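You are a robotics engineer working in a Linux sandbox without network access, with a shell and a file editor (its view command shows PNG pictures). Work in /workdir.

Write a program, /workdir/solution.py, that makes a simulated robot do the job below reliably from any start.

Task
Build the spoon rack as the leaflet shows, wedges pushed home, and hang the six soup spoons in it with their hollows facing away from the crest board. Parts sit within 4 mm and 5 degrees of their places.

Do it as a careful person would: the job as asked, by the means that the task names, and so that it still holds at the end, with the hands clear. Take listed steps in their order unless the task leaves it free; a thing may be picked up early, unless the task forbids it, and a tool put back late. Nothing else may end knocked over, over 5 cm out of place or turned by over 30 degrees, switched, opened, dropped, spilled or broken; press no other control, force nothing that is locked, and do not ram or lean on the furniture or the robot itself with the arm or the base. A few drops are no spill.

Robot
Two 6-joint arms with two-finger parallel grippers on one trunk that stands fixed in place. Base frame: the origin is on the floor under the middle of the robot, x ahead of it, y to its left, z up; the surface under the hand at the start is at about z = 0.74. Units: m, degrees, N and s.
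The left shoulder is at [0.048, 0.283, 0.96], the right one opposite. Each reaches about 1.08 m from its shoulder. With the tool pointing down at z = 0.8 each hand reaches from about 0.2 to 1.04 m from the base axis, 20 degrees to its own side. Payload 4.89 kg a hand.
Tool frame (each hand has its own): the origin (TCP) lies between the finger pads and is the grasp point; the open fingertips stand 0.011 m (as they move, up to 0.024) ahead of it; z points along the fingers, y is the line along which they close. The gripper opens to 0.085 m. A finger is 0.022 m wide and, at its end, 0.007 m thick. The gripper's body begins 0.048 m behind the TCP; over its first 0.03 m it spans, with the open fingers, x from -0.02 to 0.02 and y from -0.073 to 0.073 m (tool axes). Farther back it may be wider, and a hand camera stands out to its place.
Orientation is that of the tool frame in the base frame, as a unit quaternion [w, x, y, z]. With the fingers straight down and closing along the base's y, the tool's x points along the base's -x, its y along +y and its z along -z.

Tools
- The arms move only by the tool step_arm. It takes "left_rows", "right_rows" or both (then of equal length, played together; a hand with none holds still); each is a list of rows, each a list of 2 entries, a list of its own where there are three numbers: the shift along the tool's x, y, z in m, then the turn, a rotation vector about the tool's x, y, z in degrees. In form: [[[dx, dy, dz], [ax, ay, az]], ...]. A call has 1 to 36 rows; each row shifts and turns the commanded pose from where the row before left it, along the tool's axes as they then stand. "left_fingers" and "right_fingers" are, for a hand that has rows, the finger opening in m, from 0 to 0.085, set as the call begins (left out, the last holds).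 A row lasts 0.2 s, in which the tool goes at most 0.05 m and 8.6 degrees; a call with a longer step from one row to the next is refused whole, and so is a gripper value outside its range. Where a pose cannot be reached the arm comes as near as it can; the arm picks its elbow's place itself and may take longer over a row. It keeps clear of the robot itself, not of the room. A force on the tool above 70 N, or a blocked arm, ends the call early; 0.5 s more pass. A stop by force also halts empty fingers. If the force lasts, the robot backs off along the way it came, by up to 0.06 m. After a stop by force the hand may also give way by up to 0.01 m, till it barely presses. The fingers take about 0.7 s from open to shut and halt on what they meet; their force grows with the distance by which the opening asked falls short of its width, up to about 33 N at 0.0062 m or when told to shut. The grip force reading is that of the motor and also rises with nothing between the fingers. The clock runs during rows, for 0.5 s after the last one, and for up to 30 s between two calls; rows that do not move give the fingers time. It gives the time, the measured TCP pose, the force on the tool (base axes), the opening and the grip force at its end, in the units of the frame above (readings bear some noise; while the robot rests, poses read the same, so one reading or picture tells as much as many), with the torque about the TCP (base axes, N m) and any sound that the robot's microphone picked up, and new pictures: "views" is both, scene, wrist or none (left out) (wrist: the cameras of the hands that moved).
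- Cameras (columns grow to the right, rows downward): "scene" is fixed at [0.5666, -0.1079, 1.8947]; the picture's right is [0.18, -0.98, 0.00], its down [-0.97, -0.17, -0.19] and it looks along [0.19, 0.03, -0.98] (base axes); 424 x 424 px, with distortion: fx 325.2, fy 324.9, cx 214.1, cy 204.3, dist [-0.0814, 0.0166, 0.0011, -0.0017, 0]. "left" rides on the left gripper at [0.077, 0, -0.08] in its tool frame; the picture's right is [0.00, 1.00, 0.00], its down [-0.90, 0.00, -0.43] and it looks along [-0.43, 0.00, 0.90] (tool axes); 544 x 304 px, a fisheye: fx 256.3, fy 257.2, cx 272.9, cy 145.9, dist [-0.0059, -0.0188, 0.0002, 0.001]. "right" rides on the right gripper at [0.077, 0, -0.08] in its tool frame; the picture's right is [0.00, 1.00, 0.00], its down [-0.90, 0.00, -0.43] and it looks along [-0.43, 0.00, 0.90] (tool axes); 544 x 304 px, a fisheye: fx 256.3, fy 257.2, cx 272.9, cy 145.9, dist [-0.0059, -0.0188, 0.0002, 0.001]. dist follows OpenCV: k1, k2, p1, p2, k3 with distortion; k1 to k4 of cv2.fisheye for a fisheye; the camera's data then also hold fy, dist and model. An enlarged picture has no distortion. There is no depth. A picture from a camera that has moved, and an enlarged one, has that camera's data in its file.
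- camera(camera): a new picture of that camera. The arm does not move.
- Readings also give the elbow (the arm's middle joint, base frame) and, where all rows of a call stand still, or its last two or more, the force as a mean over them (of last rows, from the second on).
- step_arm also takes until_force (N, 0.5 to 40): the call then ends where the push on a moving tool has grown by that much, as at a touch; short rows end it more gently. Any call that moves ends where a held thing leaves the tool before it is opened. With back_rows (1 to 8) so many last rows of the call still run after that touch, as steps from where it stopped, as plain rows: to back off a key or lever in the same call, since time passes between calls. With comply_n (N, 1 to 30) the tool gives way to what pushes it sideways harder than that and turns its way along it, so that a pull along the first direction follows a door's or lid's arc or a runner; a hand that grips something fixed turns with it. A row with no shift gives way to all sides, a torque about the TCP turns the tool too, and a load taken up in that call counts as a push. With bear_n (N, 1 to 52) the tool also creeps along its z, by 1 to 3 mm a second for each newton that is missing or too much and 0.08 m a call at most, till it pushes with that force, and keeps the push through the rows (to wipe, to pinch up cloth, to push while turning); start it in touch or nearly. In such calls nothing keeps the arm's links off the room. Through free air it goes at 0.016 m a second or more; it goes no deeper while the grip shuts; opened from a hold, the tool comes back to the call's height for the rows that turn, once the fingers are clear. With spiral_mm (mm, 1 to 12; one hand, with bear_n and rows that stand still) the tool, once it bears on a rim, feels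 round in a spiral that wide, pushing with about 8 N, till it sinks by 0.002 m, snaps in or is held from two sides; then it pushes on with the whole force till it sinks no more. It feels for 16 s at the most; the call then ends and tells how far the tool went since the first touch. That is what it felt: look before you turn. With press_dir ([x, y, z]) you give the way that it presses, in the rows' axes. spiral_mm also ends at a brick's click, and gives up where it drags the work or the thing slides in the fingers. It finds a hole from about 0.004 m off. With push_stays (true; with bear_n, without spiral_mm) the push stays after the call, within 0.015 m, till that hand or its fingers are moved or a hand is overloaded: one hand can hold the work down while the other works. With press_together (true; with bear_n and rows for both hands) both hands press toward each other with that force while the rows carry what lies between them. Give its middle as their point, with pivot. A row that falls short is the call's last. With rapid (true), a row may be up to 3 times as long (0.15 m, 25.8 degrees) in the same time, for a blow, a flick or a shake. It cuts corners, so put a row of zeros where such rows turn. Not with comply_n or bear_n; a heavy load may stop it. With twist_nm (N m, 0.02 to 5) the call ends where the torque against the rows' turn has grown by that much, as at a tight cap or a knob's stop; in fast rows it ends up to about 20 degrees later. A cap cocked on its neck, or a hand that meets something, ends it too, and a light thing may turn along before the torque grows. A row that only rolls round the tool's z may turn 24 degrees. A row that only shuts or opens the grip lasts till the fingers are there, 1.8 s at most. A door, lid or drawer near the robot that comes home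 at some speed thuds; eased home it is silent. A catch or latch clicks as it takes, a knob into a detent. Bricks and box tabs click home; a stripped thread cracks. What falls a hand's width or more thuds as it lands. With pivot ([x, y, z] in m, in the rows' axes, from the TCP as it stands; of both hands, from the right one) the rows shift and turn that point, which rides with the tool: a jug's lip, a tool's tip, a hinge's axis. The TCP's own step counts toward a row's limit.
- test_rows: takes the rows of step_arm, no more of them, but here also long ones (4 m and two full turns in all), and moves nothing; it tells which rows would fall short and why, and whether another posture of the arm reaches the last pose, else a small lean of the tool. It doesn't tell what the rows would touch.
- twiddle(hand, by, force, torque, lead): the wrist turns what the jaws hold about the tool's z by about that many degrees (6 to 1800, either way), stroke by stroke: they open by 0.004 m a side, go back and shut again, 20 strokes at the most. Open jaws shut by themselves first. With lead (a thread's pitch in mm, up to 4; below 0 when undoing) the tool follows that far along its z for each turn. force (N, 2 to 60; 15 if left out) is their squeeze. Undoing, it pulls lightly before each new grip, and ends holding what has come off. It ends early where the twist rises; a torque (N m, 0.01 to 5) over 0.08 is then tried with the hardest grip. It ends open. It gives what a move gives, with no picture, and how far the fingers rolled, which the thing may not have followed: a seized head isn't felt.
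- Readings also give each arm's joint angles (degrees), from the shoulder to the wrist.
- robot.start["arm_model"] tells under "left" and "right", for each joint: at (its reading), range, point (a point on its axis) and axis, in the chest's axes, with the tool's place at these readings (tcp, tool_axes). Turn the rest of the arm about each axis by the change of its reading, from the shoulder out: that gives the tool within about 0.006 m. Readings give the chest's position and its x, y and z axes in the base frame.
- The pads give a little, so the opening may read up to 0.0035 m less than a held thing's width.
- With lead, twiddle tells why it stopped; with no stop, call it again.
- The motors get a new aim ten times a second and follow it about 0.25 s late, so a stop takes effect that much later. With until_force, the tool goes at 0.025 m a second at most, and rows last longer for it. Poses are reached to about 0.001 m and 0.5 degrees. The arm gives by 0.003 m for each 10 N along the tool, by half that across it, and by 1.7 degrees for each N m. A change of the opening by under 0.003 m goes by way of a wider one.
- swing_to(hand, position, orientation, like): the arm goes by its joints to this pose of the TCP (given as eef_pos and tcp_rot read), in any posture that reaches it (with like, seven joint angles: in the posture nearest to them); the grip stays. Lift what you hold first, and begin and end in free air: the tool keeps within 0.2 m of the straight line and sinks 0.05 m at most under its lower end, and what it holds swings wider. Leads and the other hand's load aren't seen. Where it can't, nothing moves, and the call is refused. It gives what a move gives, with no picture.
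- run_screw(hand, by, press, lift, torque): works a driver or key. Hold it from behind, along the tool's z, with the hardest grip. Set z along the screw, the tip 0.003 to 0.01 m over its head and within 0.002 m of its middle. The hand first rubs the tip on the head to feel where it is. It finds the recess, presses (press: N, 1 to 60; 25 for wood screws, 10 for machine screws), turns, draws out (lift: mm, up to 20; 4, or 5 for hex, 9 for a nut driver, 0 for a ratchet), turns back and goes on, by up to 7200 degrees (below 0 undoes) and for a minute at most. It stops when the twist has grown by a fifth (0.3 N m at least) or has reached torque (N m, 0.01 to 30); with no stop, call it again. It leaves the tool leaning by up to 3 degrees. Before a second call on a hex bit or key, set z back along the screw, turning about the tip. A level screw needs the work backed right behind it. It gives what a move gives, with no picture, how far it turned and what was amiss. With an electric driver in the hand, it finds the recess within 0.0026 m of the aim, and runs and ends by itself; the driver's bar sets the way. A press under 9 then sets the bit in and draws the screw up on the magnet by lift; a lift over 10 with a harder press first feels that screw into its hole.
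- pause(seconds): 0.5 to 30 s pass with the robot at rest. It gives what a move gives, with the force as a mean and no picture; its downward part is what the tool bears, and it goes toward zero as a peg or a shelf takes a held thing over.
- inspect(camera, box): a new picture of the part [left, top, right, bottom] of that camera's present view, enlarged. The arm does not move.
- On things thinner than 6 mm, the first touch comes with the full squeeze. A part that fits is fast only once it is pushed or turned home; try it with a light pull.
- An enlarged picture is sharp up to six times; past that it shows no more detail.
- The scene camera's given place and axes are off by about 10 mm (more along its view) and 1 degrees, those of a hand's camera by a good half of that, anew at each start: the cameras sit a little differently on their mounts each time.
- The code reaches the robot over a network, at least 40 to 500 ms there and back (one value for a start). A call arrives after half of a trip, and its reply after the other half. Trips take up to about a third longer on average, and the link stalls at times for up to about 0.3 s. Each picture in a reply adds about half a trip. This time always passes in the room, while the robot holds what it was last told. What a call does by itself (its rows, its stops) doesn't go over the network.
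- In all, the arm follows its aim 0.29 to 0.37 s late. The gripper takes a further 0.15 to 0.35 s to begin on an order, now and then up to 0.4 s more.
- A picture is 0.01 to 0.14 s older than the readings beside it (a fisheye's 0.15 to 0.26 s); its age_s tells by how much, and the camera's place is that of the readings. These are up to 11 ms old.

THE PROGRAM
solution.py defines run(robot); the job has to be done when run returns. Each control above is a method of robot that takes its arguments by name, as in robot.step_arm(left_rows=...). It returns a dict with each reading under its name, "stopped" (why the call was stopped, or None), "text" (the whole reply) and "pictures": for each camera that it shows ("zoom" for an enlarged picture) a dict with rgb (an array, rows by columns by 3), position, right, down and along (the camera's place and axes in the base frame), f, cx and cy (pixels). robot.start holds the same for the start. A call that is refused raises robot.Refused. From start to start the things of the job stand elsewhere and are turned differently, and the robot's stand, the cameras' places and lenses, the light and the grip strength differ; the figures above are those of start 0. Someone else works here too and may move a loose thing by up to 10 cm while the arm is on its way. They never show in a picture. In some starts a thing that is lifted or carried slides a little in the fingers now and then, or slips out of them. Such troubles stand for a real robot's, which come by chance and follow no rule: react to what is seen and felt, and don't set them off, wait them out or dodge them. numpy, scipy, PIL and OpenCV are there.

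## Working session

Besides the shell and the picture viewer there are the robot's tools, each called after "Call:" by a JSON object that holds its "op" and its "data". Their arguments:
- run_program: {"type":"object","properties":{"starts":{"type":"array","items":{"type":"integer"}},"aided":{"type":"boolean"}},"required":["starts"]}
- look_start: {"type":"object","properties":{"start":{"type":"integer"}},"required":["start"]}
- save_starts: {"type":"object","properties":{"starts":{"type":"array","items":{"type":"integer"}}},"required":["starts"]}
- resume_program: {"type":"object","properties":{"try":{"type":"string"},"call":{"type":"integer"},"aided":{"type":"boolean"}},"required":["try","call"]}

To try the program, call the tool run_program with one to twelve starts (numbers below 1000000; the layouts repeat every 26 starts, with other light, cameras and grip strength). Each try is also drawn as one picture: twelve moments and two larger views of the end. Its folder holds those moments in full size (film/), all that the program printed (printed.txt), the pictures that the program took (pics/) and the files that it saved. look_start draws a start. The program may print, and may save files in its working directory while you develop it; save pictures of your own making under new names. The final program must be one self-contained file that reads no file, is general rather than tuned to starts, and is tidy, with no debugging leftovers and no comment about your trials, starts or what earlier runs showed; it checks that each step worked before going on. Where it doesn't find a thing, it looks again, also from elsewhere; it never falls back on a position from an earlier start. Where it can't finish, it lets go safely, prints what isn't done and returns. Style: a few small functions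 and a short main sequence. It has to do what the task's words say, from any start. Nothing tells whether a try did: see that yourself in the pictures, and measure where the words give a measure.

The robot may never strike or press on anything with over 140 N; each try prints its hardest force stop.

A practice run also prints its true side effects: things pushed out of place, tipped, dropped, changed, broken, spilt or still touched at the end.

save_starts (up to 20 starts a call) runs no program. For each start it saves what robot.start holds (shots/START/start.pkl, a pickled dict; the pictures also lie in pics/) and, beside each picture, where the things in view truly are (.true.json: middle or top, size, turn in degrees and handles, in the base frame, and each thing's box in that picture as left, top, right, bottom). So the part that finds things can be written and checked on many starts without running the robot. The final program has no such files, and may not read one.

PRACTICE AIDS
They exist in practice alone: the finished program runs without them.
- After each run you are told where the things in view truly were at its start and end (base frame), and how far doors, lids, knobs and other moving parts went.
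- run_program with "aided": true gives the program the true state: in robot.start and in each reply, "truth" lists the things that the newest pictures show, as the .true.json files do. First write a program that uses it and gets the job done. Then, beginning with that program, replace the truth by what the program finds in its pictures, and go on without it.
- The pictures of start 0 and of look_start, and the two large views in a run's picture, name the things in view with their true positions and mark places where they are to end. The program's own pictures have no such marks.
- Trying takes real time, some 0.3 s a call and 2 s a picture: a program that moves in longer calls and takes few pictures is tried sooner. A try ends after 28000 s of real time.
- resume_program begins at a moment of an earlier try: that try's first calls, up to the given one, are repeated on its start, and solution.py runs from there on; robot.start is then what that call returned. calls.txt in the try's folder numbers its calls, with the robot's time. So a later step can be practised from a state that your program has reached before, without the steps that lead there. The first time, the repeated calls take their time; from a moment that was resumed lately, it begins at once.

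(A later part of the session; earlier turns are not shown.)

View /workdir/runs/018_start24/film.png

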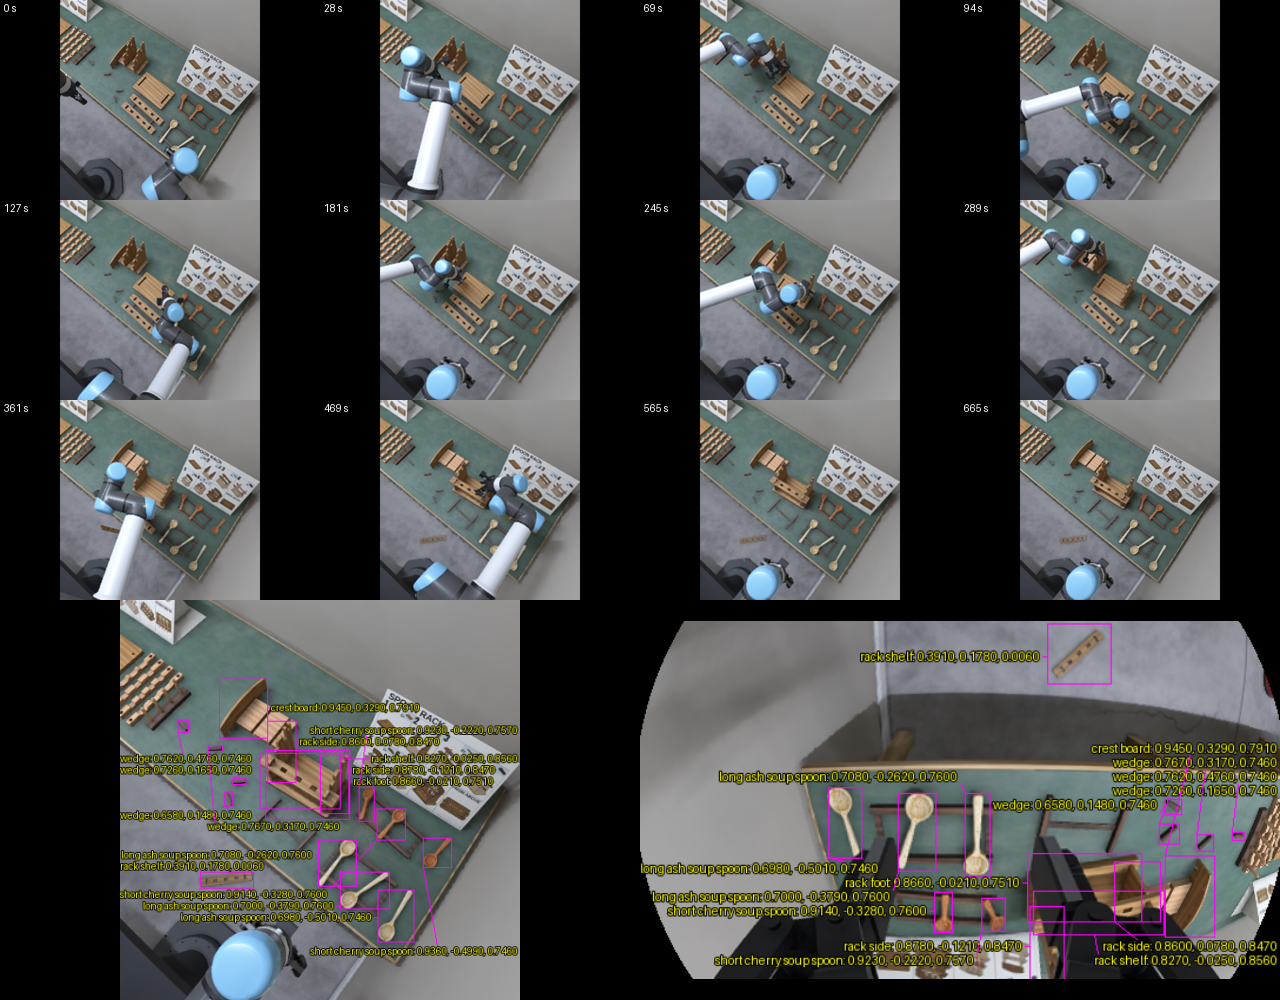

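```bash
cd /workdir && for s in 16 7 3; do echo "--- $s"; grep -n -B7 "slipped" runs/018_start$s/log.txt | cut -c1-200 | grep -v "^[0-9]*-   fit"; done
```

```text
--- 16
294-     l #229 t618 n1   at [285.4 997.2 780.9] err [-0.5 -0.  -0.6] 0.6 F [ 0.  -0.7  0.1] w28.8   
295-     l #230 t620 n5  {'until_force': 5} at [286.1 994.8 767.5] err [-0.2 -0.  -0.2] 0.4 F [ 0.1  1.  -0.9] w28.8   
296-     l #231 t622 n1 open 0.0  at [286.1 994.8 767.6] err [-0.2 -0.  -0.1] 0.4 F [ 0.2 -0.7  0.1] w14.4   
297-     l #232 t624 n6   at [286.4 994.4 801.9] err [ 0.1 -0.4  0.2] 0.4 F [ 0.  -0.7  0. ] w14.4   
298- - insert  #232 cpu237
299-     l #234 t630 n1 open 29.0  at [ 648.1  759.7 1014.6] err [-1.7  1.4  2.1] 0.8 F [ 0.4  0.  -0.4] w28.7   
300-     l #234 t630 n27   at [ 648.1  759.7 1014.6] err [-1.7  1.4  2.1] 0.8 F [ 0.4  0.  -0.4] w28.7   
301:!! TROUBLE the wedge slipped out of the left hand
--
325-     l #256 t704 n1   at [538.3 838.2 780.8] err [-0.5  0.1  0.1] 0.2 F [ 0.5 -1.  -0.9] w28.7   
326-     l #257 t705 n5  {'until_force': 5} at [540.4 842.6 767.8] err [-0.7  0.2  0.3] 0.2 F [ 0.8  0.  -0.1] w28.7   
327-     l #258 t707 n1 open 0.0  at [540.3 842.6 767.7] err [-0.8  0.2  0.2] 0.2 F [-0.7 -0.1 -0.3] w14.6   
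328-     l #259 t709 n6   at [539.3 841.7 801.4] err [-1.8 -0.7 -0.1] 0.2 F [ 0.4  0.  -0.1] w14.6   
329- - insert  #259 cpu281
330-     l #261 t716 n1 open 29.0  at [ 742.3  793.1 1159.4] err [-2.2  1.8  0.3] 0.5 F [ 0.5 -0.7  0.3] w28.6   
331-     l #261 t716 n32   at [ 742.3  793.1 1159.4] err [-2.2  1.8  0.3] 0.5 F [ 0.5 -0.7  0.3] w28.6   
332:!! TROUBLE the wedge slipped out of the left hand
--- 7
398-     l #313 t854 n3   at [781.3 193.  780.1] err [0.7 0.1 0.2] 0.3 F [ 0.6  0.  -0.3] w29.1   
399-     l #314 t856 n5  {'until_force': 5} at [779.4 199.9 767.7] err [ 0.4  0.2 -0.1] 0.3 F [-0.7  0.1 -0.4] w29.1   
400-     l #315 t858 n1 open 0.0  at [779.3 199.9 767.7] err [ 0.3  0.2 -0.1] 0.3 F [-1.  -0.3  0.7] w14.3   
401-     l #316 t860 n6   at [778.9 198.9 802.6] err [-0.1 -0.8  0.8] 0.3 F [0.  0.2 1.1] w14.3   
402- - insert  #316 cpu204
403-     l #318 t865 n1 open 29.0  at [767.1 106.5 927.4] err [-0.1  0.  -0.5] 0.1 F [-0.4 -1.3 -0.3] w29.0   
404-     l #318 t865 n27   at [767.1 106.5 927.4] err [-0.1  0.  -0.5] 0.1 F [-0.4 -1.3 -0.3] w29.0   
405:!! TROUBLE the wedge slipped out of the left hand
--
724-     r #535 t1465 n1   at [ 757.7 -416.7  777.3] err [ 0.   0.9 -0.3] 0.3 F [-0.2 -0.2  0.1] w41.4   
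725-     r #536 t1466 n1   at [ 759.  -416.7  778.6] err [0.9 0.5 0.2] 0.2 F [ 0.1 -0.9  0.2] w41.4   
726-     r #537 t1468 n1 open 0.0  at [ 758.9 -416.6  778.5] err [0.8 0.6 0.1] 0.1 F [-0.9 -0.3  0. ] w24.8   
727-     r #538 t1471 n6   at [ 757.4 -417.3  812.9] err [-0.7 -0.1  0.5] 0.2 F [-0.7 -1.4  0.2] w24.8   
728- - insert  #538 cpu300
729-     r #540 t1476 n1 open 41.0  at [ 859.9 -335.4  919.4] err [-1.4  0.5  0.2] 0.3 F [ 1.1  0.4 -0.3] w41.3   
730-     r #540 t1476 n25   at [ 859.9 -335.4  919.4] err [-1.4  0.5  0.2] 0.3 F [ 1.1  0.4 -0.3] w41.3   
731:!! TROUBLE the long ash spoon slipped out of the right hand
--- 3
479-     l #381 t980 n1   at [746.6 426.6 778. ] err [-0.9 -0.2  0.3] 0.2 F [0.1 0.  0.3] w29.7   
480-     l #382 t982 n5  {'until_force': 5} at [738.6 425.8 767.3] err [ 0.  -0.3  0.3] 0.2 F [ 0.1  0.3 -0.4] w29.7   
481-     l #383 t983 n1 open 0.0  at [738.6 425.7 767.3] err [ 0.  -0.4  0.3] 0.2 F [ 0.2 -0.4 -0.7] w14.4   
482-     l #384 t986 n6   at [739.3 426.6 802.3] err [0.7 0.5 1.3] 0.2 F [ 0.5  0.1 -0.3] w14.4   
483- - insert  #384 cpu286
484-     l #386 t992 n1 open 29.0  at [829.6 307.5 942.1] err [0.8 0.  0. ] 0.4 F [ 0.3 -0.7 -0.3] w28.5   
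485-     l #386 t992 n22   at [829.6 307.5 942.1] err [0.8 0.  0. ] 0.4 F [ 0.3 -0.7 -0.3] w28.5   
486:!! TROUBLE the wedge slipped out of the left hand
--
558-     l #443 t1155 n1   at [813.9 510.4 765.7] err [-0.6 -0.2 -0.3] 0.3 F [ 0.3  0.6 -0.1] w62.4   
559-     l #444 t1156 n1   at [813.5 509.5 764.7] err [-0.6 -0.5 -0.5] 0.2 F [ 0.4 -0.5 -0.2] w62.4   
560-     l #445 t1158 n1 open 0.0  at [813.5 509.6 764.7] err [-0.6 -0.4 -0.5] 0.2 F [0.3 0.1 0.3] w48.5   
561-     l #446 t1160 n6   at [813.  509.5 798.9] err [-1.1 -0.5 -0.3] 0.2 F [0.1 0.1 0.6] w48.5   
562- - put_down  #446 cpu328
563-     l #448 t1170 n1 open 62.0  at [677.  122.1 798.4] err [0.1 0.  0.1] 0.0 F [1.1 0.  0.7] w61.8   
564-     l #448 t1170 n25   at [677.  122.1 798.4] err [0.1 0.  0.1] 0.0 F [1.1 0.  0.7] w61.8   
565:!! TROUBLE the wedge slipped out of the left hand
--
739-     r #601 t1518 n3   at [ 739.7  330.4 1001.8] err [-1.   1.1  3. ] 0.2 F [ 0.7  0.  -0.2] w11.9   
740-  found we[741 348 973] lo[ 709 -418  760] lo[ 677 -231  759] lo[ 818 -506  746] sh[ 959 -310  748] sh[ 729 -324  756] sh[676 221 746] sp[ 890 -340  743] sp[ 713 -340  743] we[1065   82  746]
741-== build  #602 cpu433
742-== fill 6 a wedge #602 cpu433
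743- - put_down  #602 cpu434
744-     r #604 t1557 n1 open 29.0  at [679.3 169.2 812.3] err [ 0.3 -0.5 -0.8] 0.1 F [0.5 0.6 0.7] w28.5   
745-     r #604 t1557 n28   at [679.3 169.2 812.3] err [ 0.3 -0.5 -0.8] 0.1 F [0.5 0.6 0.7] w28.5   
746:!! TROUBLE the wedge slipped out of the right hand
```

```bash
cd /workdir && ls runs/018_start24 runs/018_start24/film | head -40; sed -n 122,130p runs/018_start24/calls.txt | cut -c1-400; echo; sed -n 230,236p runs/018_start16/calls.txt | cut -c1-400;  grep -h "left the\|leaves" runs/018_start*/calls.txt | cut -c1-300 | head -20
```

```text
runs/018_start24:
calls.txt
film
film.png
log.pkl
log.txt
pics
printed.txt
room.pkl
room_review141.pkl
room_review177.pkl
room_review193.pkl
room_review212.pkl
solution.py

runs/018_start24/film:
00_0s.png
01_28s.png
02_69s.png
03_94s.png
04_127s.png
05_181s.png
06_245s.png
07_289s.png
08_361s.png
09_469s.png
10_565s.png
11_665s.png
122 348.6 s step_arm
123 349.7 s step_arm
124 352.1 s step_arm
125 354.2 s step_arm
126 360.6 s step_arm
127 362.8 s step_arm
128 366.6 s step_arm
129 367.7 s step_arm
130 369.7 s step_arm

230 620.1 s step_arm
231 621.7 s step_arm
232 623.6 s step_arm
233 628.5 s step_arm
234 630.5 s step_arm
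235 634.2 s step_arm
236 636.0 s step_arm
```

```bash
cd /workdir && for d in runs/01[5678]_start*; do [ -f $d/log.txt ] && echo "$d grasps $(grep -c ' - grasp' $d/log.txt) slips $(grep -c '!!.*slipped' $d/log.txt) $(grep '!!.*slipped' $d/log.txt | sed 's/.*the \(.*\) slipped.*/\1/' | tr '\n' ',')"; done
```

```text
runs/015_start0 grasps 28 slips 2 short cherry spoon,short cherry spoon,
runs/015_start1 grasps 0 slips 0 
runs/015_start5 grasps 4 slips 1 shelf,
runs/017_start10 grasps 4 slips 0 
runs/017_start11 grasps 6 slips 0 
runs/017_start12 grasps 9 slips 2 shelf,shelf,
runs/017_start14 grasps 0 slips 0 
runs/017_start17 grasps 19 slips 0 
runs/017_start18 grasps 22 slips 1 short cherry spoon,
runs/017_start19 grasps 5 slips 0 
runs/017_start20 grasps 0 slips 0 
runs/017_start21 grasps 16 slips 0 
runs/017_start23 grasps 1 slips 0 
runs/017_start4 grasps 5 slips 0 
runs/017_start9 grasps 20 slips 0 
runs/018_start11 grasps 0 slips 0 
runs/018_start13 grasps 4 slips 0 
runs/018_start16 grasps 19 slips 2 wedge,wedge,
runs/018_start19 grasps 0 slips 0 
runs/018_start2 grasps 0 slips 0 
runs/018_start24 grasps 5 slips 1 shelf,
runs/018_start25 grasps 21 slips 0 
runs/018_start3 grasps 26 slips 3 wedge,wedge,wedge,
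runs/018_start5 grasps 5 slips 1 shelf,
runs/018_start6 grasps 2 slips 0 
runs/018_start7 grasps 27 slips 2 wedge,long ash spoon,
runs/018_start8 grasps 0 slips 0 
```

View /workdir/runs/018_start3/film.png

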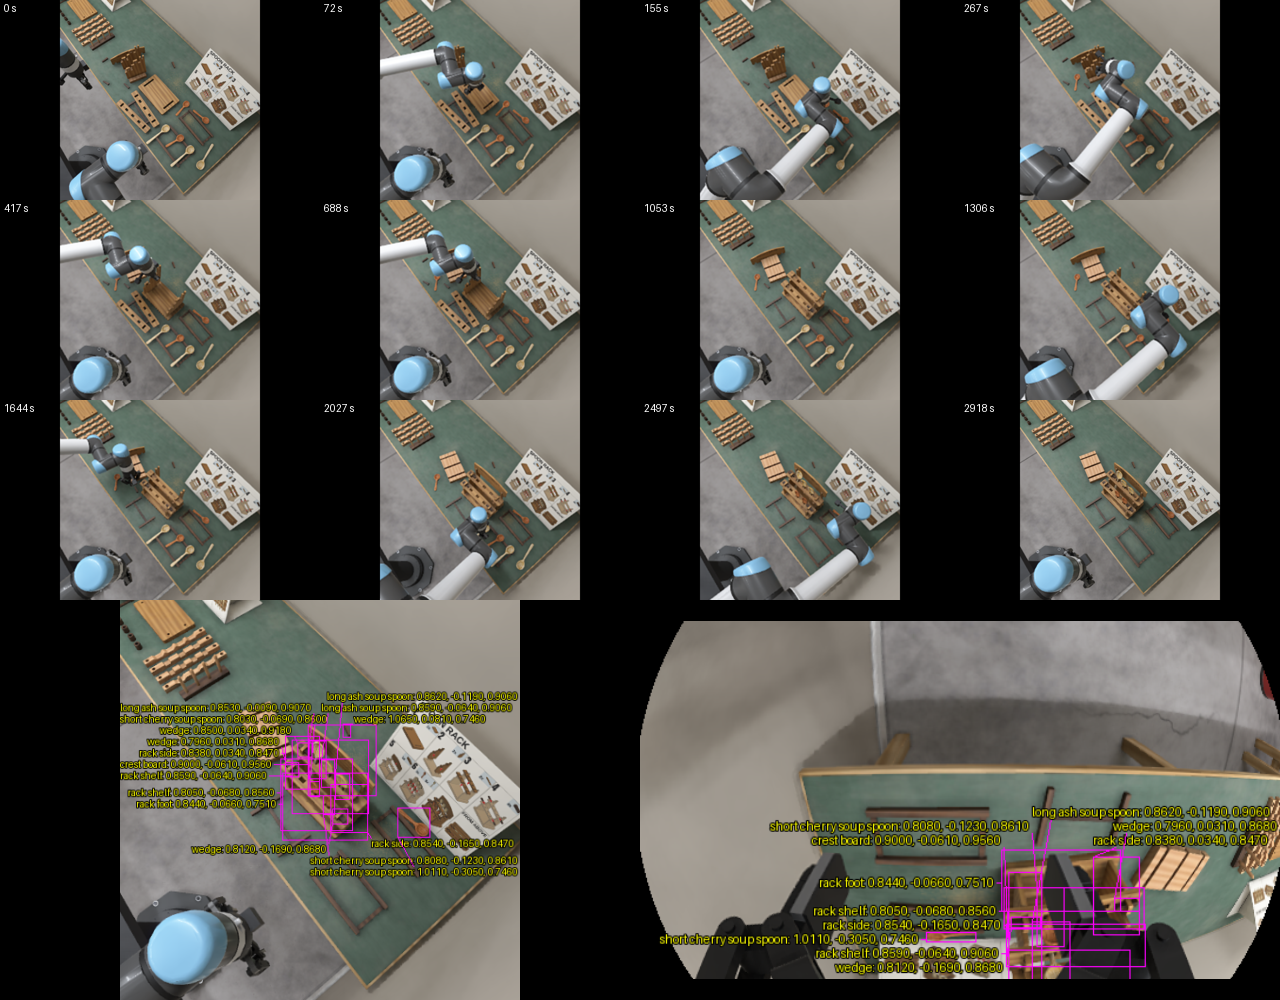

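```bash
cd /workdir && grep -n "== fill 0" runs/018_start6/log.txt | head -2; awk '/== fill 0/{c++} c==1' runs/018_start6/log.txt | cut -c1-220 | head -60
```

```text
49:== fill 0 a side #59 cpu120
154:== fill 0 a side #146 cpu165
== fill 0 a side #59 cpu120
 - locate side [908.9 247.4 852. ] #59 cpu120
     r #60 t208 n17   at [ 470.1 -287.2 1116.4] err [-1.4 -1.2 -0.4] 0.3 F [-0.8  0.3  0.1] w24.4   
     l #61 t211 n11   at [873.6 279.6 999.6] err [-1.5 -0.3  1. ] 0.4 F [0.5 0.2 0.9] w85.4   
     l #63 t215 n10   at [926.7 344.3 968.9] err [-0.2 -0.6 -0.8] 0.1 F [-0.3  0.6 -0.1] w85.4   
   fit stand+ [24, 25] sup 0.80 seen 1543 [ 0.2  0.1 -0.   0.  -0.  -0. ]  
   fit side [24, 25] sup 0.76 seen 528 [ 0.   0.  -0.1  0.1 -0.   0.1] TRUE-belief [ 0.1 -0.1  0.1] yaw -0.4 tilt 0/0 
 - grasp side left w10 at[  0   4 113] lean30 tw0 bank0 cam[ 0. -1.] cost 0.3 to seat #64 cpu122
     l #65 t222 n22 open 34.0  at [879.7 254.7 934.7] err [-0.6  0.1 -0.3] 0.3 F [0.8 0.1 0.5] w34.1   
   fit side [26] sup 0.82 seen 182 [ 0.4  0.   0.3 -0.2 -0.2 -0.1] TRUE-belief [ 0.2  0.2 -0.2] yaw -0.2 tilt 0/0 
     l #67 t225 n3   at [893.5 250.9 911.9] err [ 0.2 -0.3 -0.9] 0.5 F [-1.3 -0.3 -0.2] w34.1   
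     l #68 t226 n5  {'until_force': 5} at [900.1 250.4 899.8] err [ 0.   1.  -0.9] 0.4 F [-0.5  0.   0.6] w34.1   
     l #69 t228 n1   at [899.9 249.2 900.9] err [ 0.3  0.6 -0.4] 0.3 F [-1.1  0.  -0.5] w34.1   
     l #70 t229 n1 open 0.0  at [899.9 249.2 900.9] err [ 0.3  0.6 -0.4] 0.2 F [-0.9 -0.3  0.3] w9.8   
     l #71 t231 n6   at [900.  249.3 934.2] err [ 0.4  0.7 -1.1] 0.2 F [ 0.4  0.7 -1.5] w9.8   
 - insert  #71 cpu122
     l #72 t237 n21   at [ 871.1 -112.4  943.5] err [-0.3 -0.3 -0.7] 0.2 F [-0.4  0.1 -0.8] w9.8   
   fit side [27] sup 0.70 seen 92 [ 2.9  0.1  4.   0.2  0.1 -0. ] TRUE-belief [-1.8 -0.5 -0.7] yaw 0.2 tilt 3/0 
   fit side [27] sup 0.73 seen 95 [ 1.8  0.2  4.8 -0.4  1.1 -0. ] TRUE-belief [-2.3 -1.1 -0.4] yaw -0.1 tilt 3/1 
   fit foot [27] sup 0.93 seen 184 [ 0.1 -1.1 -0.  -0.  -0.  -0.1] TRUE-belief [ 1.7  0.2 -0.1] yaw 0.3 tilt 0/0 
 - peck 0 0 #73 cpu124
     l #74 t239 n2   at [ 870.6 -112.1  928.6] err [-0.1  0.7  0.4] 0.5 F [ 0.4  0.2 -1.4] w9.8   
     l #75 t240 n1   at [ 870.9 -112.   928.9] err [0.2 1.  1. ] 0.3 F [-0.1  0.6 -1.8] w9.8   
     l #76 t241 n1   at [ 870.9 -112.   927.8] err [0.3 1.2 0.4] 0.3 F [-0.1  0.  -1.8] w9.8   
     l #77 t244 n16  {'until_force': 10} at [ 870.7 -112.4  919.6] err [0.1 0.8 0.2] 0.3 F [0.4 0.1 0.6] w9.8 stopped in row 9 (left hand): the force on the tool changed by as much  
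     l #78 t245 n3   at [ 870.8 -112.4  933.5] err [0.2 0.8 0.6] 0.3 F [ 0.8  0.4 -1. ] w9.8   
 - peck 0 1.4 #78 cpu124
     l #79 t246 n1   at [ 870.1 -111.   927.9] err [-0.3  0.8  0.3] 0.1 F [ 0.3 -0.2 -1.7] w9.8   
     l #80 t248 n16  {'until_force': 10} at [ 869.7 -111.5  922.7] err [-0.7  0.3  0.1] 0.4 F [1.3 0.7 0.1] w9.8 stopped in row 8 (left hand): the force on the tool changed by as much  
     l #81 t249 n2   at [ 869.9 -110.2  932.6] err [-0.4  1.6 -0.4] 0.1 F [ 0.   0.3 -1. ] w9.8   
 - peck 0 -1.4 #81 cpu124
     l #82 t250 n1   at [ 870.5 -114.5  928.8] err [-0.7  0.9  0.3] 0.3 F [-0.4 -0.8 -0.9] w9.8   
     l #83 t251 n1   at [ 870.9 -113.9  928.3] err [-0.5  1.1  0.3] 0.4 F [ 0.2  0.2 -1.2] w9.8   
     l #84 t254 n16  {'until_force': 10} at [ 871.4 -113.5  919.4] err [ 0.   1.5 -0.1] 0.4 F [0.6 0.3 1.7] w9.8 stopped in row 10 (left hand): the force on the tool changed by as muc  
     l #85 t255 n3   at [ 870.9 -114.3  933.2] err [-0.5  0.7 -0. ] 0.4 F [ 0.4  0.  -1.4] w9.8   
 - peck 2 0 #85 cpu124
     l #86 t256 n1   at [ 872.3 -112.2  928.4] err [-0.8  0.7  0.3] 0.0 F [ 0.5  0.7 -1. ] w9.8   
     l #87 t257 n1   at [ 872.5 -112.3  928.2] err [-0.9  0.7  0.3] 0.3 F [ 0.3  0.4 -1.3] w9.8   
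     l #88 t258 n1   at [ 872.7 -112.2  927.7] err [-0.8  0.8 -0.2] 0.5 F [ 0.7  1.  -1.2] w9.8   
     l #89 t260 n16  {'until_force': 10} at [ 874.2 -112.1  918.9] err [0.7 0.9 0. ] 0.3 F [ 0.  -0.1  0.6] w9.8 stopped in row 10 (left hand): the force on the tool changed by as muc  
     l #90 t262 n3   at [ 873.4 -112.1  933.6] err [-0.1  0.9  0.5] 0.4 F [ 0.   0.1 -1.5] w9.8   
   fit side [28] sup 0.71 seen 94 [-0.5  0.1 -0.2 -0.8  1.9 -0.1] TRUE-belief [-1.5 -1.  -0.8] yaw -0.2 tilt 4/2 
   fit side [28] sup 0.70 seen 92 [-1.4  0.   1.4 -0.8  4.1 -0. ] TRUE-belief [-1.  -0.9  0.4] yaw -0.1 tilt 4/4 
   fit foot [28] sup 0.93 seen 191 [ 0.1  0.6 -0.  -0.  -0.  -0.1] TRUE-belief [ 1.   0.3 -0.1] yaw 0.4 tilt 0/0 
 - peck -2 0 #91 cpu125
     l #92 t264 n1   at [ 869.  -112.7  928. ] err [-0.3  0.8  0.3] 0.5 F [ 0.4 -0.3 -2. ] w9.8   
     l #93 t266 n16  {'until_force': 10} at [ 869.5 -113.2  918.8] err [0.2 0.3 0.1] 0.4 F [ 0.9 -0.2  0.8] w9.8 stopped in row 9 (left hand): the force on the tool changed by as much  
     l #94 t268 n3   at [ 869.4 -112.2  933.5] err [0.1 1.3 0.5] 0.4 F [-0.4  0.1 -1.7] w9.8   
 - peck 4 0 #94 cpu125
     l #95 t268 n1   at [ 874.3 -112.6  928.2] err [-0.8  0.9  0.6] 0.4 F [ 0.2  0.3 -2.1] w9.8   
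     l #96 t269 n1   at [ 875.7 -112.6  927.4] err [-0.   0.6 -0.2] 0.3 F [-0.4  0.1 -2.1] w9.8   
     l #97 t270 n1   at [ 875.7 -112.6  927.6] err [ 0.3  0.4 -0.4] 0.3 F [-1.6  0.1 -1.4] w9.8   
     l #98 t271 n1   at [ 874.9 -112.   928. ] err [-0.2  0.7 -0.3] 0.4 F [-0.4  0.7 -0.5] w9.8   
     l #99 t272 n1   at [ 875.  -112.   928.3] err [-0.3  0.8 -0.1] 0.4 F [-0.8  0.1 -2.1] w9.8   
     l #100 t273 n1   at [ 875.1 -111.5  928.6] err [-0.3  1.5  0.3] 0.3 F [-0.5 -0.4 -1.4] w9.8   
     l #101 t276 n16  {'until_force': 10} at [ 875.8 -111.7  918.3] err [0.4 1.3 0. ] 0.3 F [-0.1 -0.4 -0.1] w9.8 stopped in row 10 (left hand): the force on the tool changed by as muc  
     l #102 t277 n3   at [ 875.5 -111.8  932.6] err [ 0.1  1.2 -0.5] 0.3 F [ 0.  -0.6 -1.6] w9.8   
 - peck -4 0 #102 cpu125
     l #103 t278 n1   at [ 866.9 -112.2  928.3] err [-0.2  1.6 -0.3] 0.4 F [-0.2  0.  -0.9] w9.8   
     l #104 t279 n1   at [ 866.9 -113.2  928.5] err [-0.4  1.   0. ] 0.4 F [-0.2  0.1 -2. ] w9.8   
```

```bash
cd /workdir && for d in runs/018_start{3,5,6,7,13,16,24,25}; do echo "--- $d"; awk '/== fill [01] /{on=1} /== fill [2-9] /{on=0} on' $d/log.txt | grep -E "grasp|fit side \[[0-9]+\] |TROUBLE|TRUE rack|peck" | awk '/peck/{p++; next} {if(p) print "   pecks",p; p=0; print}' | cut -c1-150 | head -22; done
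```

```text
--- runs/018_start3
 - grasp side right w10 at[  0   4 113] lean30 tw0 bank0 cam[ 0. -1.] cost 0.3 to seat #76 cpu138
   fit side [29] sup 0.73 seen 184 [-0.1 -0.7  0.9 -0.2  0.2 -0.1] TRUE-belief [ 0.6 -1.1 -0.9] yaw -0.3 tilt 0/0 
   fit side [30] sup 0.74 seen 113 [ 0.   0.4 -0.3 -0.9  1.   0.1] TRUE-belief [ 1.  -1.3 -0.4] yaw -0.9 tilt 0/2 
   fit side [30] sup 0.75 seen 110 [ 0.1  0.4 -0.3 -0.9  1.1  0.1] TRUE-belief [ 1.2 -1.3 -0.4] yaw -0.8 tilt 0/2 
   pecks 1
  TRUE rack: si[99.4  2.1 85. ] y0 t0
 - grasp side left w10 at[  0  17 119] lean10 tw0 bank0 cam[ 0. -1.] cost 0.0 to seat #102 cpu142
   fit side [35] sup 0.77 seen 199 [-0.3  0.2  0.4 -0.3 -0.1 -0.3] TRUE-belief [-0.4 -0.2 -0.9] yaw -0.3 tilt 0/0 
   fit side [36] sup 0.76 seen 110 [-1.5  0.4  0.6  0.5  1.1  0.5] TRUE-belief [-0.9 -0.4 -0. ] yaw 0.1 tilt 1/1 
   fit side [36] sup 0.74 seen 111 [-1.5  0.5  0.7  0.4  1.2  0.4] TRUE-belief [-0.8 -0.4  0.1] yaw 0.0 tilt 1/1 
   pecks 4
   fit side [37] sup 0.76 seen 109 [-2.1  0.4  0.7  0.3  3.6  0.3] TRUE-belief [-0.1 -0.2  1. ] yaw 0.6 tilt 3/4 
   fit side [37] sup 0.74 seen 110 [-2.5  0.4  1.2  0.2  4.2  0.3] TRUE-belief [ 0.  -0.2  1.2] yaw 0.6 tilt 3/4 
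   pecks 4
   fit side [38] sup 0.72 seen 107 [-1.2  0.1 -0.1  0.3  1.8 -0. ] TRUE-belief [-1.1 -0.6  0. ] yaw -0.1 tilt 1/2 
   fit side [38] sup 0.73 seen 108 [-1.3  0.1  0.1  0.2  2.  -0. ] TRUE-belief [-1.  -0.6  0.2] yaw -0.1 tilt 1/2 
   pecks 3
!! TROUBLE a side did not go in
   fit side [46] sup 0.73 seen 115 [ 0.7 -0.   4.4  0.3 -0.3  0.1] TRUE-belief [-1.  -0.6  0.3] yaw 0.9 tilt 0/0 
   fit side [46] sup 0.72 seen 115 [ 0.6 -0.   4.4  0.2  0.2  0.1] TRUE-belief [-0.4 -0.6  0.2] yaw 0.8 tilt 0/0 
   pecks 4
   fit side [47] sup 0.80 seen 114 [ 0.1 -0.   0.1 -0.3  0.7  0. ] TRUE-belief [-0.9 -0.7  0.4] yaw 0.8 tilt 1/1 
--- runs/018_start5
 - grasp side right w10 at[  0   6 114] lean40 tw0 bank0 cam[ 0. -1.] cost 0.5 to seat #63 cpu113
   fit side [26] sup 0.83 seen 169 [0.5 0.8 0.4 0.4 0.1 0.2] TRUE-belief [-0.3 -0.1 -0.5] yaw -0.1 tilt 0/1 
   fit side [27] sup 0.53 seen 101 [-2.1  0.3  0.2 -1.1 -8.2  0.3] TRUE-belief [-10.2  -0.6 -36.4] yaw -1.2 tilt 2/9 
   fit side [27] sup 0.59 seen 102 [-2.3  0.4  0.3 -1.2 -8.4  0.3] TRUE-belief [-10.6  -0.8 -36.5] yaw -1.3 tilt 2/9 
!! TROUBLE the rack is not where it was
   fit side [35] sup 0.46 seen 132 [-3.2 -0.4  1.8 -0.2 -5.5  2.2] TRUE-belief [  8.3   5.1 -30.3] yaw 2.2 tilt 22/7 
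   fit side [35] sup 0.47 seen 132 [-4.1 -0.4  4.7 -0.1 -4.2  2.3] TRUE-belief [  7.    5.1 -28. ] yaw 2.4 tilt 22/6 
   pecks 1
  TRUE rack: si[108.  -18.8  83. ] y1 t36 si[-43.  305.1  86. ] y-64 t0
!! TROUBLE the rack is not where it was
!! TROUBLE the right arm was stopped: stopped in row 4 (right hand): the held thing left the tool; the commanded pose is now the measured one
!! TROUBLE no grip brings the side nearer to its place
 - grasp side left w10 at[  0  17 119] lean10 tw0 bank0 cam[ 0. -1.] cost 0.0 to seat #141 cpu273
   fit side [57] sup 0.81 seen 200 [ 0.1  0.1 -0.5 -0.3 -0.1 -0.1] TRUE-belief [ 0.6  0.2 -0. ] yaw 0.6 tilt 0/0 
   fit side [58] sup 0.74 seen 125 [ 0.8 -0.2  6.2 -0.2 -1.7 -0.2] TRUE-belief [ 0.  -0.8 -0.6] yaw -0.7 tilt 1/2 
   fit side [58] sup 0.73 seen 123 [ 0.3 -0.1  7.6 -0.2 -0.6 -0.2] TRUE-belief [ 0.3 -0.5  0.5] yaw -0.7 tilt 1/1 
   pecks 4
  TRUE rack: si[ 99.2 -19.6  87. ] y0 t37 si[-99.9   3.3  85. ] y0 t0
--- runs/018_start6
 - grasp side left w10 at[  0   4 113] lean30 tw0 bank0 cam[ 0. -1.] cost 0.3 to seat #64 cpu122
   fit side [26] sup 0.82 seen 182 [ 0.4  0.   0.3 -0.2 -0.2 -0.1] TRUE-belief [ 0.2  0.2 -0.2] yaw -0.2 tilt 0/0 
   fit side [27] sup 0.70 seen 92 [ 2.9  0.1  4.   0.2  0.1 -0. ] TRUE-belief [-1.8 -0.5 -0.7] yaw 0.2 tilt 3/0 
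   fit side [27] sup 0.73 seen 95 [ 1.8  0.2  4.8 -0.4  1.1 -0. ] TRUE-belief [-2.3 -1.1 -0.4] yaw -0.1 tilt 3/1 
   pecks 4
   fit side [28] sup 0.71 seen 94 [-0.5  0.1 -0.2 -0.8  1.9 -0.1] TRUE-belief [-1.5 -1.  -0.8] yaw -0.2 tilt 4/2 
   fit side [28] sup 0.70 seen 92 [-1.4  0.   1.4 -0.8  4.1 -0. ] TRUE-belief [-1.  -0.9  0.4] yaw -0.1 tilt 4/4 
   pecks 4
   fit side [29] sup 0.76 seen 91 [-0.3  0.2 -1.1 -0.4  0.6 -0.2] TRUE-belief [-2.9 -0.3 -1.3] yaw -0.0 tilt 5/0 
   fit side [29] sup 0.79 seen 89 [-1.9  0.1 -0.1 -0.6  5.3  0. ] TRUE-belief [-0.4 -0.3 -0.7] yaw 0.1 tilt 5/5 
   pecks 3
!! TROUBLE a side did not go in
   fit side [37] sup 0.67 seen 96 [ 2.6 -0.   5.2 -0.1  1.1  0.1] TRUE-belief [-2.9 -0.2 -0.4] yaw 0.4 tilt 6/1 
   fit side [37] sup 0.76 seen 97 [ 0.1 -0.2  7.7 -0.1  3.4  0.2] TRUE-belief [-4.1 -0.3  0.7] yaw 0.5 tilt 6/4 
   pecks 4
   fit side [38] sup 0.76 seen 93 [-0.5 -0.  -0.1 -0.2  1.6 -0. ] TRUE-belief [-2.7 -0.4 -0.4] yaw 0.3 tilt 6/1 
   fit side [38] sup 0.68 seen 94 [-2.5 -0.1  0.7 -0.3  4.6  0. ] TRUE-belief [-1.7 -0.5 -0.4] yaw 0.2 tilt 6/4 
   pecks 4
   fit side [39] sup 0.72 seen 94 [-0.9  0.  -0.1 -0.2  2.8 -0. ] TRUE-belief [-2.9 -0.6  0.4] yaw 0.3 tilt 7/3 
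   fit side [39] sup 0.76 seen 92 [-2.8 -0.1  0.3 -0.1  7.3  0. ] TRUE-belief [-0.  -0.2  0.1] yaw 0.3 tilt 7/7 
   pecks 3
!! TROUBLE a side did not go in
--- runs/018_start7
 - grasp side right w10 at[  0   8 116] lean50 tw0 bank0 cam[ 0. -1.] cost 0.8 to seat #118 cpu142
   fit side [37] sup 0.81 seen 148 [-0.1 -0.1 -0.3  0.3 -0.1 -0.2] TRUE-belief [-0.1  0.   0.2] yaw 0.1 tilt 0/0 
   fit side [38] sup 0.85 seen 85 [ 0.7  0.1  0.2  0.1 -1.5  0.1] TRUE-belief [-1.7  0.1 -0.3] yaw 0.3 tilt 1/2 
   fit side [38] sup 0.86 seen 84 [ 0.6  0.1  0.3  0.1 -1.7  0.1] TRUE-belief [-1.8  0.2 -0.3] yaw 0.4 tilt 1/2 
   pecks 2
  TRUE rack: si[100.4   2.   85. ] y0 t0
 - grasp side left w10 at[  0   0 111] lean10 tw0 bank0 cam[ 0. -1.] cost 0.1 to seat #145 cpu147
   fit side [43] sup 0.80 seen 191 [-0.2 -0.2  0.7 -0.  -0.1 -0.3] TRUE-belief [ 0.5 -0.4 -1.1] yaw 0.2 tilt 0/0 
   fit side [44] sup 0.70 seen 111 [-0.   0.4 -1.   0.9  0.1  1.1] TRUE-belief [ 0.1  0.  -1.7] yaw 1.3 tilt 1/0 
   fit side [44] sup 0.67 seen 112 [-0.1  0.5 -0.7  0.8  0.1  1. ] TRUE-belief [ 0.  -0.1 -1.5] yaw 1.2 tilt 1/0 
   pecks 4
   fit side [45] sup 0.74 seen 108 [-0.5  0.5 -0.1  0.   0.6  0.2] TRUE-belief [ 0.3 -0.2 -1.2] yaw 0.1 tilt 1/1 
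   fit side [45] sup 0.83 seen 108 [-0.2  0.6 -0.5  0.1  0.4  0.3] TRUE-belief [ 0.6 -0.2 -1.6] yaw 0.1 tilt 1/0 
   pecks 4
   fit side [46] sup 0.76 seen 106 [-0.3  0.5 -0.5  0.2  0.5  0.4] TRUE-belief [ 0.4 -0.1 -0.8] yaw 0.1 tilt 1/1 
   fit side [46] sup 0.76 seen 107 [-0.2  0.6 -0.6  0.1  0.5  0.3] TRUE-belief [ 0.4 -0.1 -0.9] yaw 0.0 tilt 1/1 
   pecks 2
  TRUE rack: si[100.5   1.2  85. ] y0 t0 si[-100.1    2.7   85. ] y0 t0
--- runs/018_start13
 - grasp side right w10 at[  0  14 119] lean0 tw0 bank0 cam[ 0. -1.] cost 0.0 to seat #77 cpu154
   fit side [33] sup 0.77 seen 188 [-0.1 -0.8 -0.1 -0.1 -0.  -0.1] TRUE-belief [-0.   0.1  0.5] yaw -0.3 tilt 0/0 
   fit side [34] sup 0.74 seen 103 [ 0.4 -0.   0.1  0.7  0.3  0.6] TRUE-belief [0.6 0.1 0.3] yaw 0.7 tilt 0/1 
   fit side [34] sup 0.67 seen 103 [ 0.5 -0.1 -0.   0.6  0.3  0.6] TRUE-belief [0.6 0.1 0.2] yaw 0.7 tilt 0/1 
   pecks 1
  TRUE rack: si[99.7  1.8 85. ] y0 t0
 - grasp side right w10 at[  0  14 119] lean0 tw0 bank0 cam[ 0. -1.] cost 0.0 to seat #102 cpu160
   fit side [39] sup 0.74 seen 190 [ 0.2 -0.2  0.3 -0.   0.1  0.1] TRUE-belief [ 0.2  0.2 -0.1] yaw -0.1 tilt 0/0 
   fit side [40] sup 0.63 seen 102 [-0.4 -0.  -0.1  0.4  0.7  0.6] TRUE-belief [0.6 0.1 0.7] yaw 0.6 tilt 0/1 
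   fit side [40] sup 0.62 seen 101 [-0.7 -0.   0.5  0.3  1.   0.6] TRUE-belief [0.7 0.  1.2] yaw 0.5 tilt 0/1 
   pecks 4
   fit side [41] sup 0.59 seen 103 [-0.3  0.  -0.3  0.4 -0.4  0.4] TRUE-belief [0.5 0.1 0.8] yaw 0.3 tilt 0/0 
   fit side [41] sup 0.63 seen 103 [-0.3  0.1 -0.4  0.5 -0.4  0.4] TRUE-belief [0.5 0.1 0.8] yaw 0.2 tilt 0/1 
   pecks 1
  TRUE rack: si[-99.7   2.4  85. ] y0 t0 si[99.7  1.8 85. ] y0 t0
--- runs/018_start16
 - grasp side left w10 at[  0  14 119] lean0 tw0 bank0 cam[ 0. -1.] cost 0.0 to seat #42 cpu151
   fit side [21] sup 0.83 seen 167 [ 0.1 -0.2 -0.6 -0.5 -0.1 -0.1] TRUE-belief [0.9 0.4 0.5] yaw 0.5 tilt 0/1 
   fit side [22] sup 0.79 seen 95 [-0.6  0.2  2.2  0.1  1.1  0.1] TRUE-belief [-0.4 -0.5  1.6] yaw -0.2 tilt 0/1 
   fit side [22] sup 0.79 seen 95 [-0.8  0.2  2.6  0.1  1.3  0.1] TRUE-belief [-0.4 -0.5  1.9] yaw -0.2 tilt 0/1 
   pecks 1
  TRUE rack: si[99.8  2.2 85. ] y0 t0
 - grasp side left w10 at[  0  14 119] lean0 tw0 bank0 cam[ 0. -1.] cost 0.0 to seat #65 cpu158
   fit side [27] sup 0.82 seen 170 [-0.2  0.  -0.4 -0.3 -0.1 -0.3] TRUE-belief [ 0.6 -0.4  0.5] yaw 0.4 tilt 0/0 
   fit side [28] sup 0.73 seen 95 [-0.7  0.2  0.4  0.2  0.2  0. ] TRUE-belief [-0.4  0.3  0.4] yaw 0.2 tilt 0/0 
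   fit side [28] sup 0.70 seen 95 [-0.9  0.2  0.6  0.2  0.5  0. ] TRUE-belief [-0.3  0.3  0.6] yaw 0.1 tilt 0/0 
   pecks 1
  TRUE rack: si[-100.4    2.2   85. ] y0 t0 si[99.8  2.2 85. ] y0 t0
--- runs/018_start24
 - grasp side left w10 at[  0   4 113] lean30 tw0 bank0 cam[ 0. -1.] cost 0.4 to seat #65 cpu105
   fit side [26] sup 0.85 seen 177 [-0.2  0.3  0.6 -0.1 -0.1 -0.1] TRUE-belief [-0.2 -0.4 -0.5] yaw -0.4 tilt 0/0 
   fit side [27] sup 0.77 seen 92 [-0.9  0.2 -0.1  0.2 -0.5 -0. ] TRUE-belief [-2.2  0.1 -0.9] yaw 0.1 tilt 0/1 
   fit side [27] sup 0.83 seen 92 [-1.   0.3 -0.1  0.1 -0.7 -0.1] TRUE-belief [-2.5  0.1 -1. ] yaw 0.0 tilt 0/1 
   pecks 1
  TRUE rack: si[100.6   2.2  85. ] y0 t0
 - grasp side left w10 at[  0  19 120] lean20 tw0 bank0 cam[ 0. -1.] cost 0.1 to seat #88 cpu110
   fit side [32] sup 0.90 seen 178 [ 0.1  0.6  0.1 -0.2 -0.1 -0.2] TRUE-belief [-0.4 -0.5 -0.4] yaw -0.2 tilt 0/0 
   fit side [33] sup 0.81 seen 84 [-1.   0.   0.1 -0.1 -2.3  0.2] TRUE-belief [-4.  -0.6  0.2] yaw 0.1 tilt 0/2 
   fit side [33] sup 0.81 seen 84 [-1.   0.   0.1 -0.1 -2.6  0.2] TRUE-belief [-4.2 -0.6  0.1] yaw 0.1 tilt 0/3 
   pecks 1
  TRUE rack: si[-99.2   1.7  85. ] y0 t0 si[100.7   3.2  85. ] y0 t0
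--- runs/018_start25
 - grasp side left w10 at[  0  21 121] lean30 tw0 bank0 cam[ 0. -1.] cost 0.3 to seat #60 cpu156
   fit side [26] sup 0.89 seen 159 [ 0.2  0.8 -0.2  0.  -0.2 -0.1] TRUE-belief [-0.8 -0.2  0.1] yaw 0.3 tilt 0/0 
   fit side [27] sup 0.79 seen 80 [-0.6  0.  -0.5  0.  -1.7 -0.1] TRUE-belief [-1.6  0.1 -0.9] yaw -0.2 tilt 0/2 
   fit side [27] sup 0.78 seen 79 [-0.4 -0.1  2.2 -0.   1.2 -0. ] TRUE-belief [0.1 0.2 1.2] yaw -0.1 tilt 0/1 
   pecks 1
  TRUE rack: si[100.2   0.8  85. ] y0 t0
 - grasp side left w10 at[  0  17 119] lean10 tw0 bank0 cam[ 0. -1.] cost 0.0 to seat #81 cpu161
   fit side [32] sup 0.85 seen 195 [-0.1  0.3  0.3  0.4  0.   0.1] TRUE-belief [ 0.4  0.2 -0.3] yaw 0.0 tilt 0/0 
   fit side [33] sup 0.79 seen 103 [-0.4 -0.2  1.  -0.1  0.7  0.2] TRUE-belief [0.4 0.  0.7] yaw 0.4 tilt 0/1 
   fit side [33] sup 0.83 seen 107 [-0.6 -0.3  2.6 -0.1  1.   0.3] TRUE-belief [0.2 0.1 2.1] yaw 0.6 tilt 0/1 
   pecks 1
  TRUE rack: si[-100.     2.2   85. ] y0 t0 si[100.2   0.8  85. ] y0 t0
```

```bash
cd /workdir && for s in 3 7 13; do echo "--- $s"; awk '/== fill 1/{c++} /== fill 2/{c=9} c==1' runs/018_start$s/log.txt | sed -n '/insert/,$p' | grep -E "fit foot|peck|until_force|open" | sed "s/{'until_force': 10}//; s/stopped in row \([0-9]*\).*/S\1/" | cut -c1-170 | head -26; done
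```

```text
--- 3
   fit foot+ [36] sup 0.76 seen 543 [ 0.   0.3 -0.  -0.  -0.   0.3] TRUE-belief [ 0.6 -1.2 -1.2] yaw -0.8 tilt 0/0 
 - peck 0 0 #111 cpu143
     l #114 t355 n16   at [849.1  27.8 923.8] err [-0.7  0.3 -0. ] 0.2 F [ 0.1  0.2 -0.5] w10.1 S9
 - peck 0 1.4 #115 cpu143
     l #117 t360 n16   at [849.1  28.7 923.6] err [-0.5 -0.6 -0. ] 0.4 F [ 1.  -0.1  0.5] w10.1 S10
 - peck 0 -1.4 #118 cpu143
     l #120 t366 n16   at [850.5  25.6 922.2] err [ 1.5 -0.4 -0. ] 0.3 F [ 0.3  0.1 -1. ] w10.1 S11
 - peck 2 0 #121 cpu143
     l #124 t372 n16   at [850.   29.2 925.7] err [-0.2 -0.3  0.2] 0.4 F [ 0.3 -0.8  0.9] w10.1 S9
   fit foot+ [37] sup 0.76 seen 545 [-0.  -0.2 -0.  -0.   0.   0.1] TRUE-belief [ 0.9 -1.2 -1.2] yaw -0.9 tilt 0/0 
 - peck -2 0 #126 cpu144
     l #129 t381 n16   at [844.3  26.9 924.6] err [ 0.2 -0.8 -0. ] 0.2 F [ 0.8 -0.6 -0.3] w10.1 S10
 - peck 4 0 #130 cpu144
     l #132 t386 n16   at [849.2  28.  924.2] err [-1.1 -1.  -0.1] 0.3 F [-0.1  0.2  0.9] w10.1 S9
 - peck -4 0 #133 cpu144
     l #135 t391 n16   at [843.7  26.7 923.5] err [ 0.5 -0.7  0. ] 0.4 F [ 0.2  0.2 -0.8] w10.1 S10
 - peck 6 0 #136 cpu144
     l #141 t400 n16   at [852.2  27.6 923.4] err [-0.4 -1.  -0. ] 0.1 F [-0.4 -0.3 -0.6] w10.1 S10
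   fit foot+ [38] sup 0.78 seen 501 [ 0.3  0.2 -0.  -0.  -0.  -0.1] TRUE-belief [ 0.7 -1.  -1.2] yaw -0.8 tilt 0/0 
 - peck -6 0 #143 cpu145
     l #146 t409 n16   at [839.8  26.6 923. ] err [-0.3 -1.1 -0.1] 0.4 F [ 0.2 -0.5  0.4] w10.1 S10
 - peck 0 2.8 #147 cpu145
     l #149 t414 n16   at [844.7  29.9 924.5] err [-1.6 -0.6 -0. ] 0.6 F [-1.2 -0.3  1. ] w10.1 S11
 - peck 0 -2.8 #150 cpu145
     l #153 t421 n16   at [847.4  25.5 922. ] err [-0.9  0.4  0. ] 0.1 F [1.2 0.6 0. ] w10.1 S10
--- 7
   fit foot+ [44] sup 0.82 seen 583 [ 1.9  0.   0.  -0.  -0.   0.2] TRUE-belief [ 0.5  0.8 -0.1] yaw -1.1 tilt 0/1 
 - peck 0 0 #154 cpu148
     l #157 t479 n16   at [877.6  36.6 917.1] err [-0.4  0.2  0.2] 0.4 F [-0.6 -0.2  0.6] w10.2 S9
 - peck 0 1.4 #158 cpu148
     l #165 t490 n16   at [878.1  37.4 915.6] err [ 0.7 -0.2  0.1] 0.5 F [0.7 0.2 1.1] w10.2 S9
 - peck 0 -1.4 #166 cpu148
     l #168 t495 n16   at [878.   34.8 917. ] err [-0.3  0.7 -0.2] 0.4 F [ 1.1 -0.3  0.2] w10.2 S9
 - peck 2 0 #169 cpu149
     l #172 t502 n16   at [879.9  36.6 915. ] err [-0.7  0.4 -0.1] 0.2 F [-0.3 -0.2  1.9] w10.2 S10
   fit foot+ [45] sup 0.79 seen 575 [-0.2 -0.2  0.  -0.  -0.   0.2] TRUE-belief [ 0.7  0.7 -0.1] yaw -1.3 tilt 0/1 
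 - peck -2 0 #174 cpu149
     l #177 t510 n16   at [876.1  35.6 917.1] err [-1.3  0.3 -0.1] 0.3 F [1.1 0.  0.3] w10.2 S9
 - peck 4 0 #178 cpu149
     l #181 t517 n16   at [881.3  36.7 915.6] err [-1.7  0.2 -0.2] 0.1 F [-1.8  0.5  1.2] w10.2 S9
 - peck -4 0 #182 cpu149
     l #186 t524 n16   at [873.6  35.4 917.2] err [-1.5 -0.1  0.1] 0.3 F [2.  0.3 0.4] w10.2 S9
 - peck 6 0 #187 cpu149
     l #193 t534 n16   at [882.8  35.7 917.1] err [-1.7 -0.4 -0.1] 0.4 F [-0.7  0.3  1.1] w10.2 S9
   fit foot+ [46] sup 0.82 seen 588 [-0.   0.7  0.  -0.  -0.  -0.3] TRUE-belief [ 0.1  0.6 -0.1] yaw -1.0 tilt 0/1 
 - peck -6 0 #195 cpu150
     l #198 t543 n16   at [873.   36.5 916.8] err [-1.2  0.6  0.1] 0.4 F [ 0.3 -0.3  0.6] w10.2 S9
 - peck 0 2.8 #199 cpu150
     l #206 t555 n16   at [878.4  39.  897.2] err [-2.2 -0.2  5.2] 0.4 F [ 3.1 -1.   7. ] w10.2   
     l #207 t558 n1 open 20.0  at [878.5  39.1 897.2] err [-2.1 -0.1  5.2] 0.4 F [-1.1 -0.1  0.1] w20.3   
   fit foot+ [47, 48] sup 0.68 seen 1315 [-2.6 -0.5  0.  -0.  -0.  -0.2] TRUE-belief [-0.2 -1.  -0.1] yaw 0.2 tilt 0/1 
--- 13
   fit foot+ [40] sup 0.76 seen 570 [ 0.1 -0.3 -0.   0.   0.  -0.1] TRUE-belief [ 0.3 -0.2  0. ] yaw 0.2 tilt 0/0 
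 - peck 0 0 #114 cpu162
     r #121 t354 n16   at [ 744.9 -503.4  922.3] err [ 1.   0.3 -0.2] 0.3 F [ 0.2  0.1 -0.4] w10.0 S9
 - peck 0 1.4 #122 cpu162
     r #128 t362 n16   at [ 745.3 -502.7  922.4] err [0.1 0.2 0.1] 0.4 F [ 0.1 -0.2  0.2] w10.0 S9
 - peck 0 -1.4 #129 cpu162
     r #132 t368 n16   at [ 744.2 -504.7  922.6] err [-0.2  0.3 -0. ] 0.3 F [0.2 0.1 0.6] w10.0 S9
 - peck 2 0 #133 cpu162
     r #137 t374 n16   at [ 746.6 -504.4  924.2] err [-0.4  0.6 -0.1] 0.2 F [-1.3 -0.8  1.8] w10.0 S8
   fit foot+ [41] sup 0.74 seen 594 [-0.2  0.  -0.   0.   0.  -0.1] TRUE-belief [ 0.1 -0.3  0. ] yaw 0.3 tilt 0/0 
 - peck -2 0 #139 cpu162
     r #146 t387 n16   at [ 743.8 -503.5  904.4] err [ 0.6 -0.2  3.2] 0.3 F [0.2 2.3 6.4] w10.0   
     r #147 t388 n1 open 20.0  at [ 743.7 -503.5  904.4] err [ 0.5 -0.2  3.2] 0.3 F [ 0.  -0.2 -0.3] w20.4   
   fit foot+ [42, 43] sup 0.73 seen 1225 [ 0.3 -0.  -0.   0.  -0.   0. ] TRUE-belief [ 0.4 -0.1  0. ] yaw 0.2 tilt 0/0 
```

```bash
cd /workdir && grep -h -c spiral runs/017_start*/log.txt | tr '\n' ' '; echo; for d in runs/015_start0 runs/017_start{4,9,10,11,12,17,18,19,21,23}; do awk '/== fill/{f=$3} /spiral/{print FILENAME, f, $0}' $d/log.txt | sed "s/runs.//; s/.log.txt//; s/{.*}//" | cut -c1-210; done; grep -n "spiral" -B12 -A12 runs/017_start9/solution.py | sed -n 1,60p
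```

```text
0 0 0 0 0 0 0 0 0 0 0 0 
```

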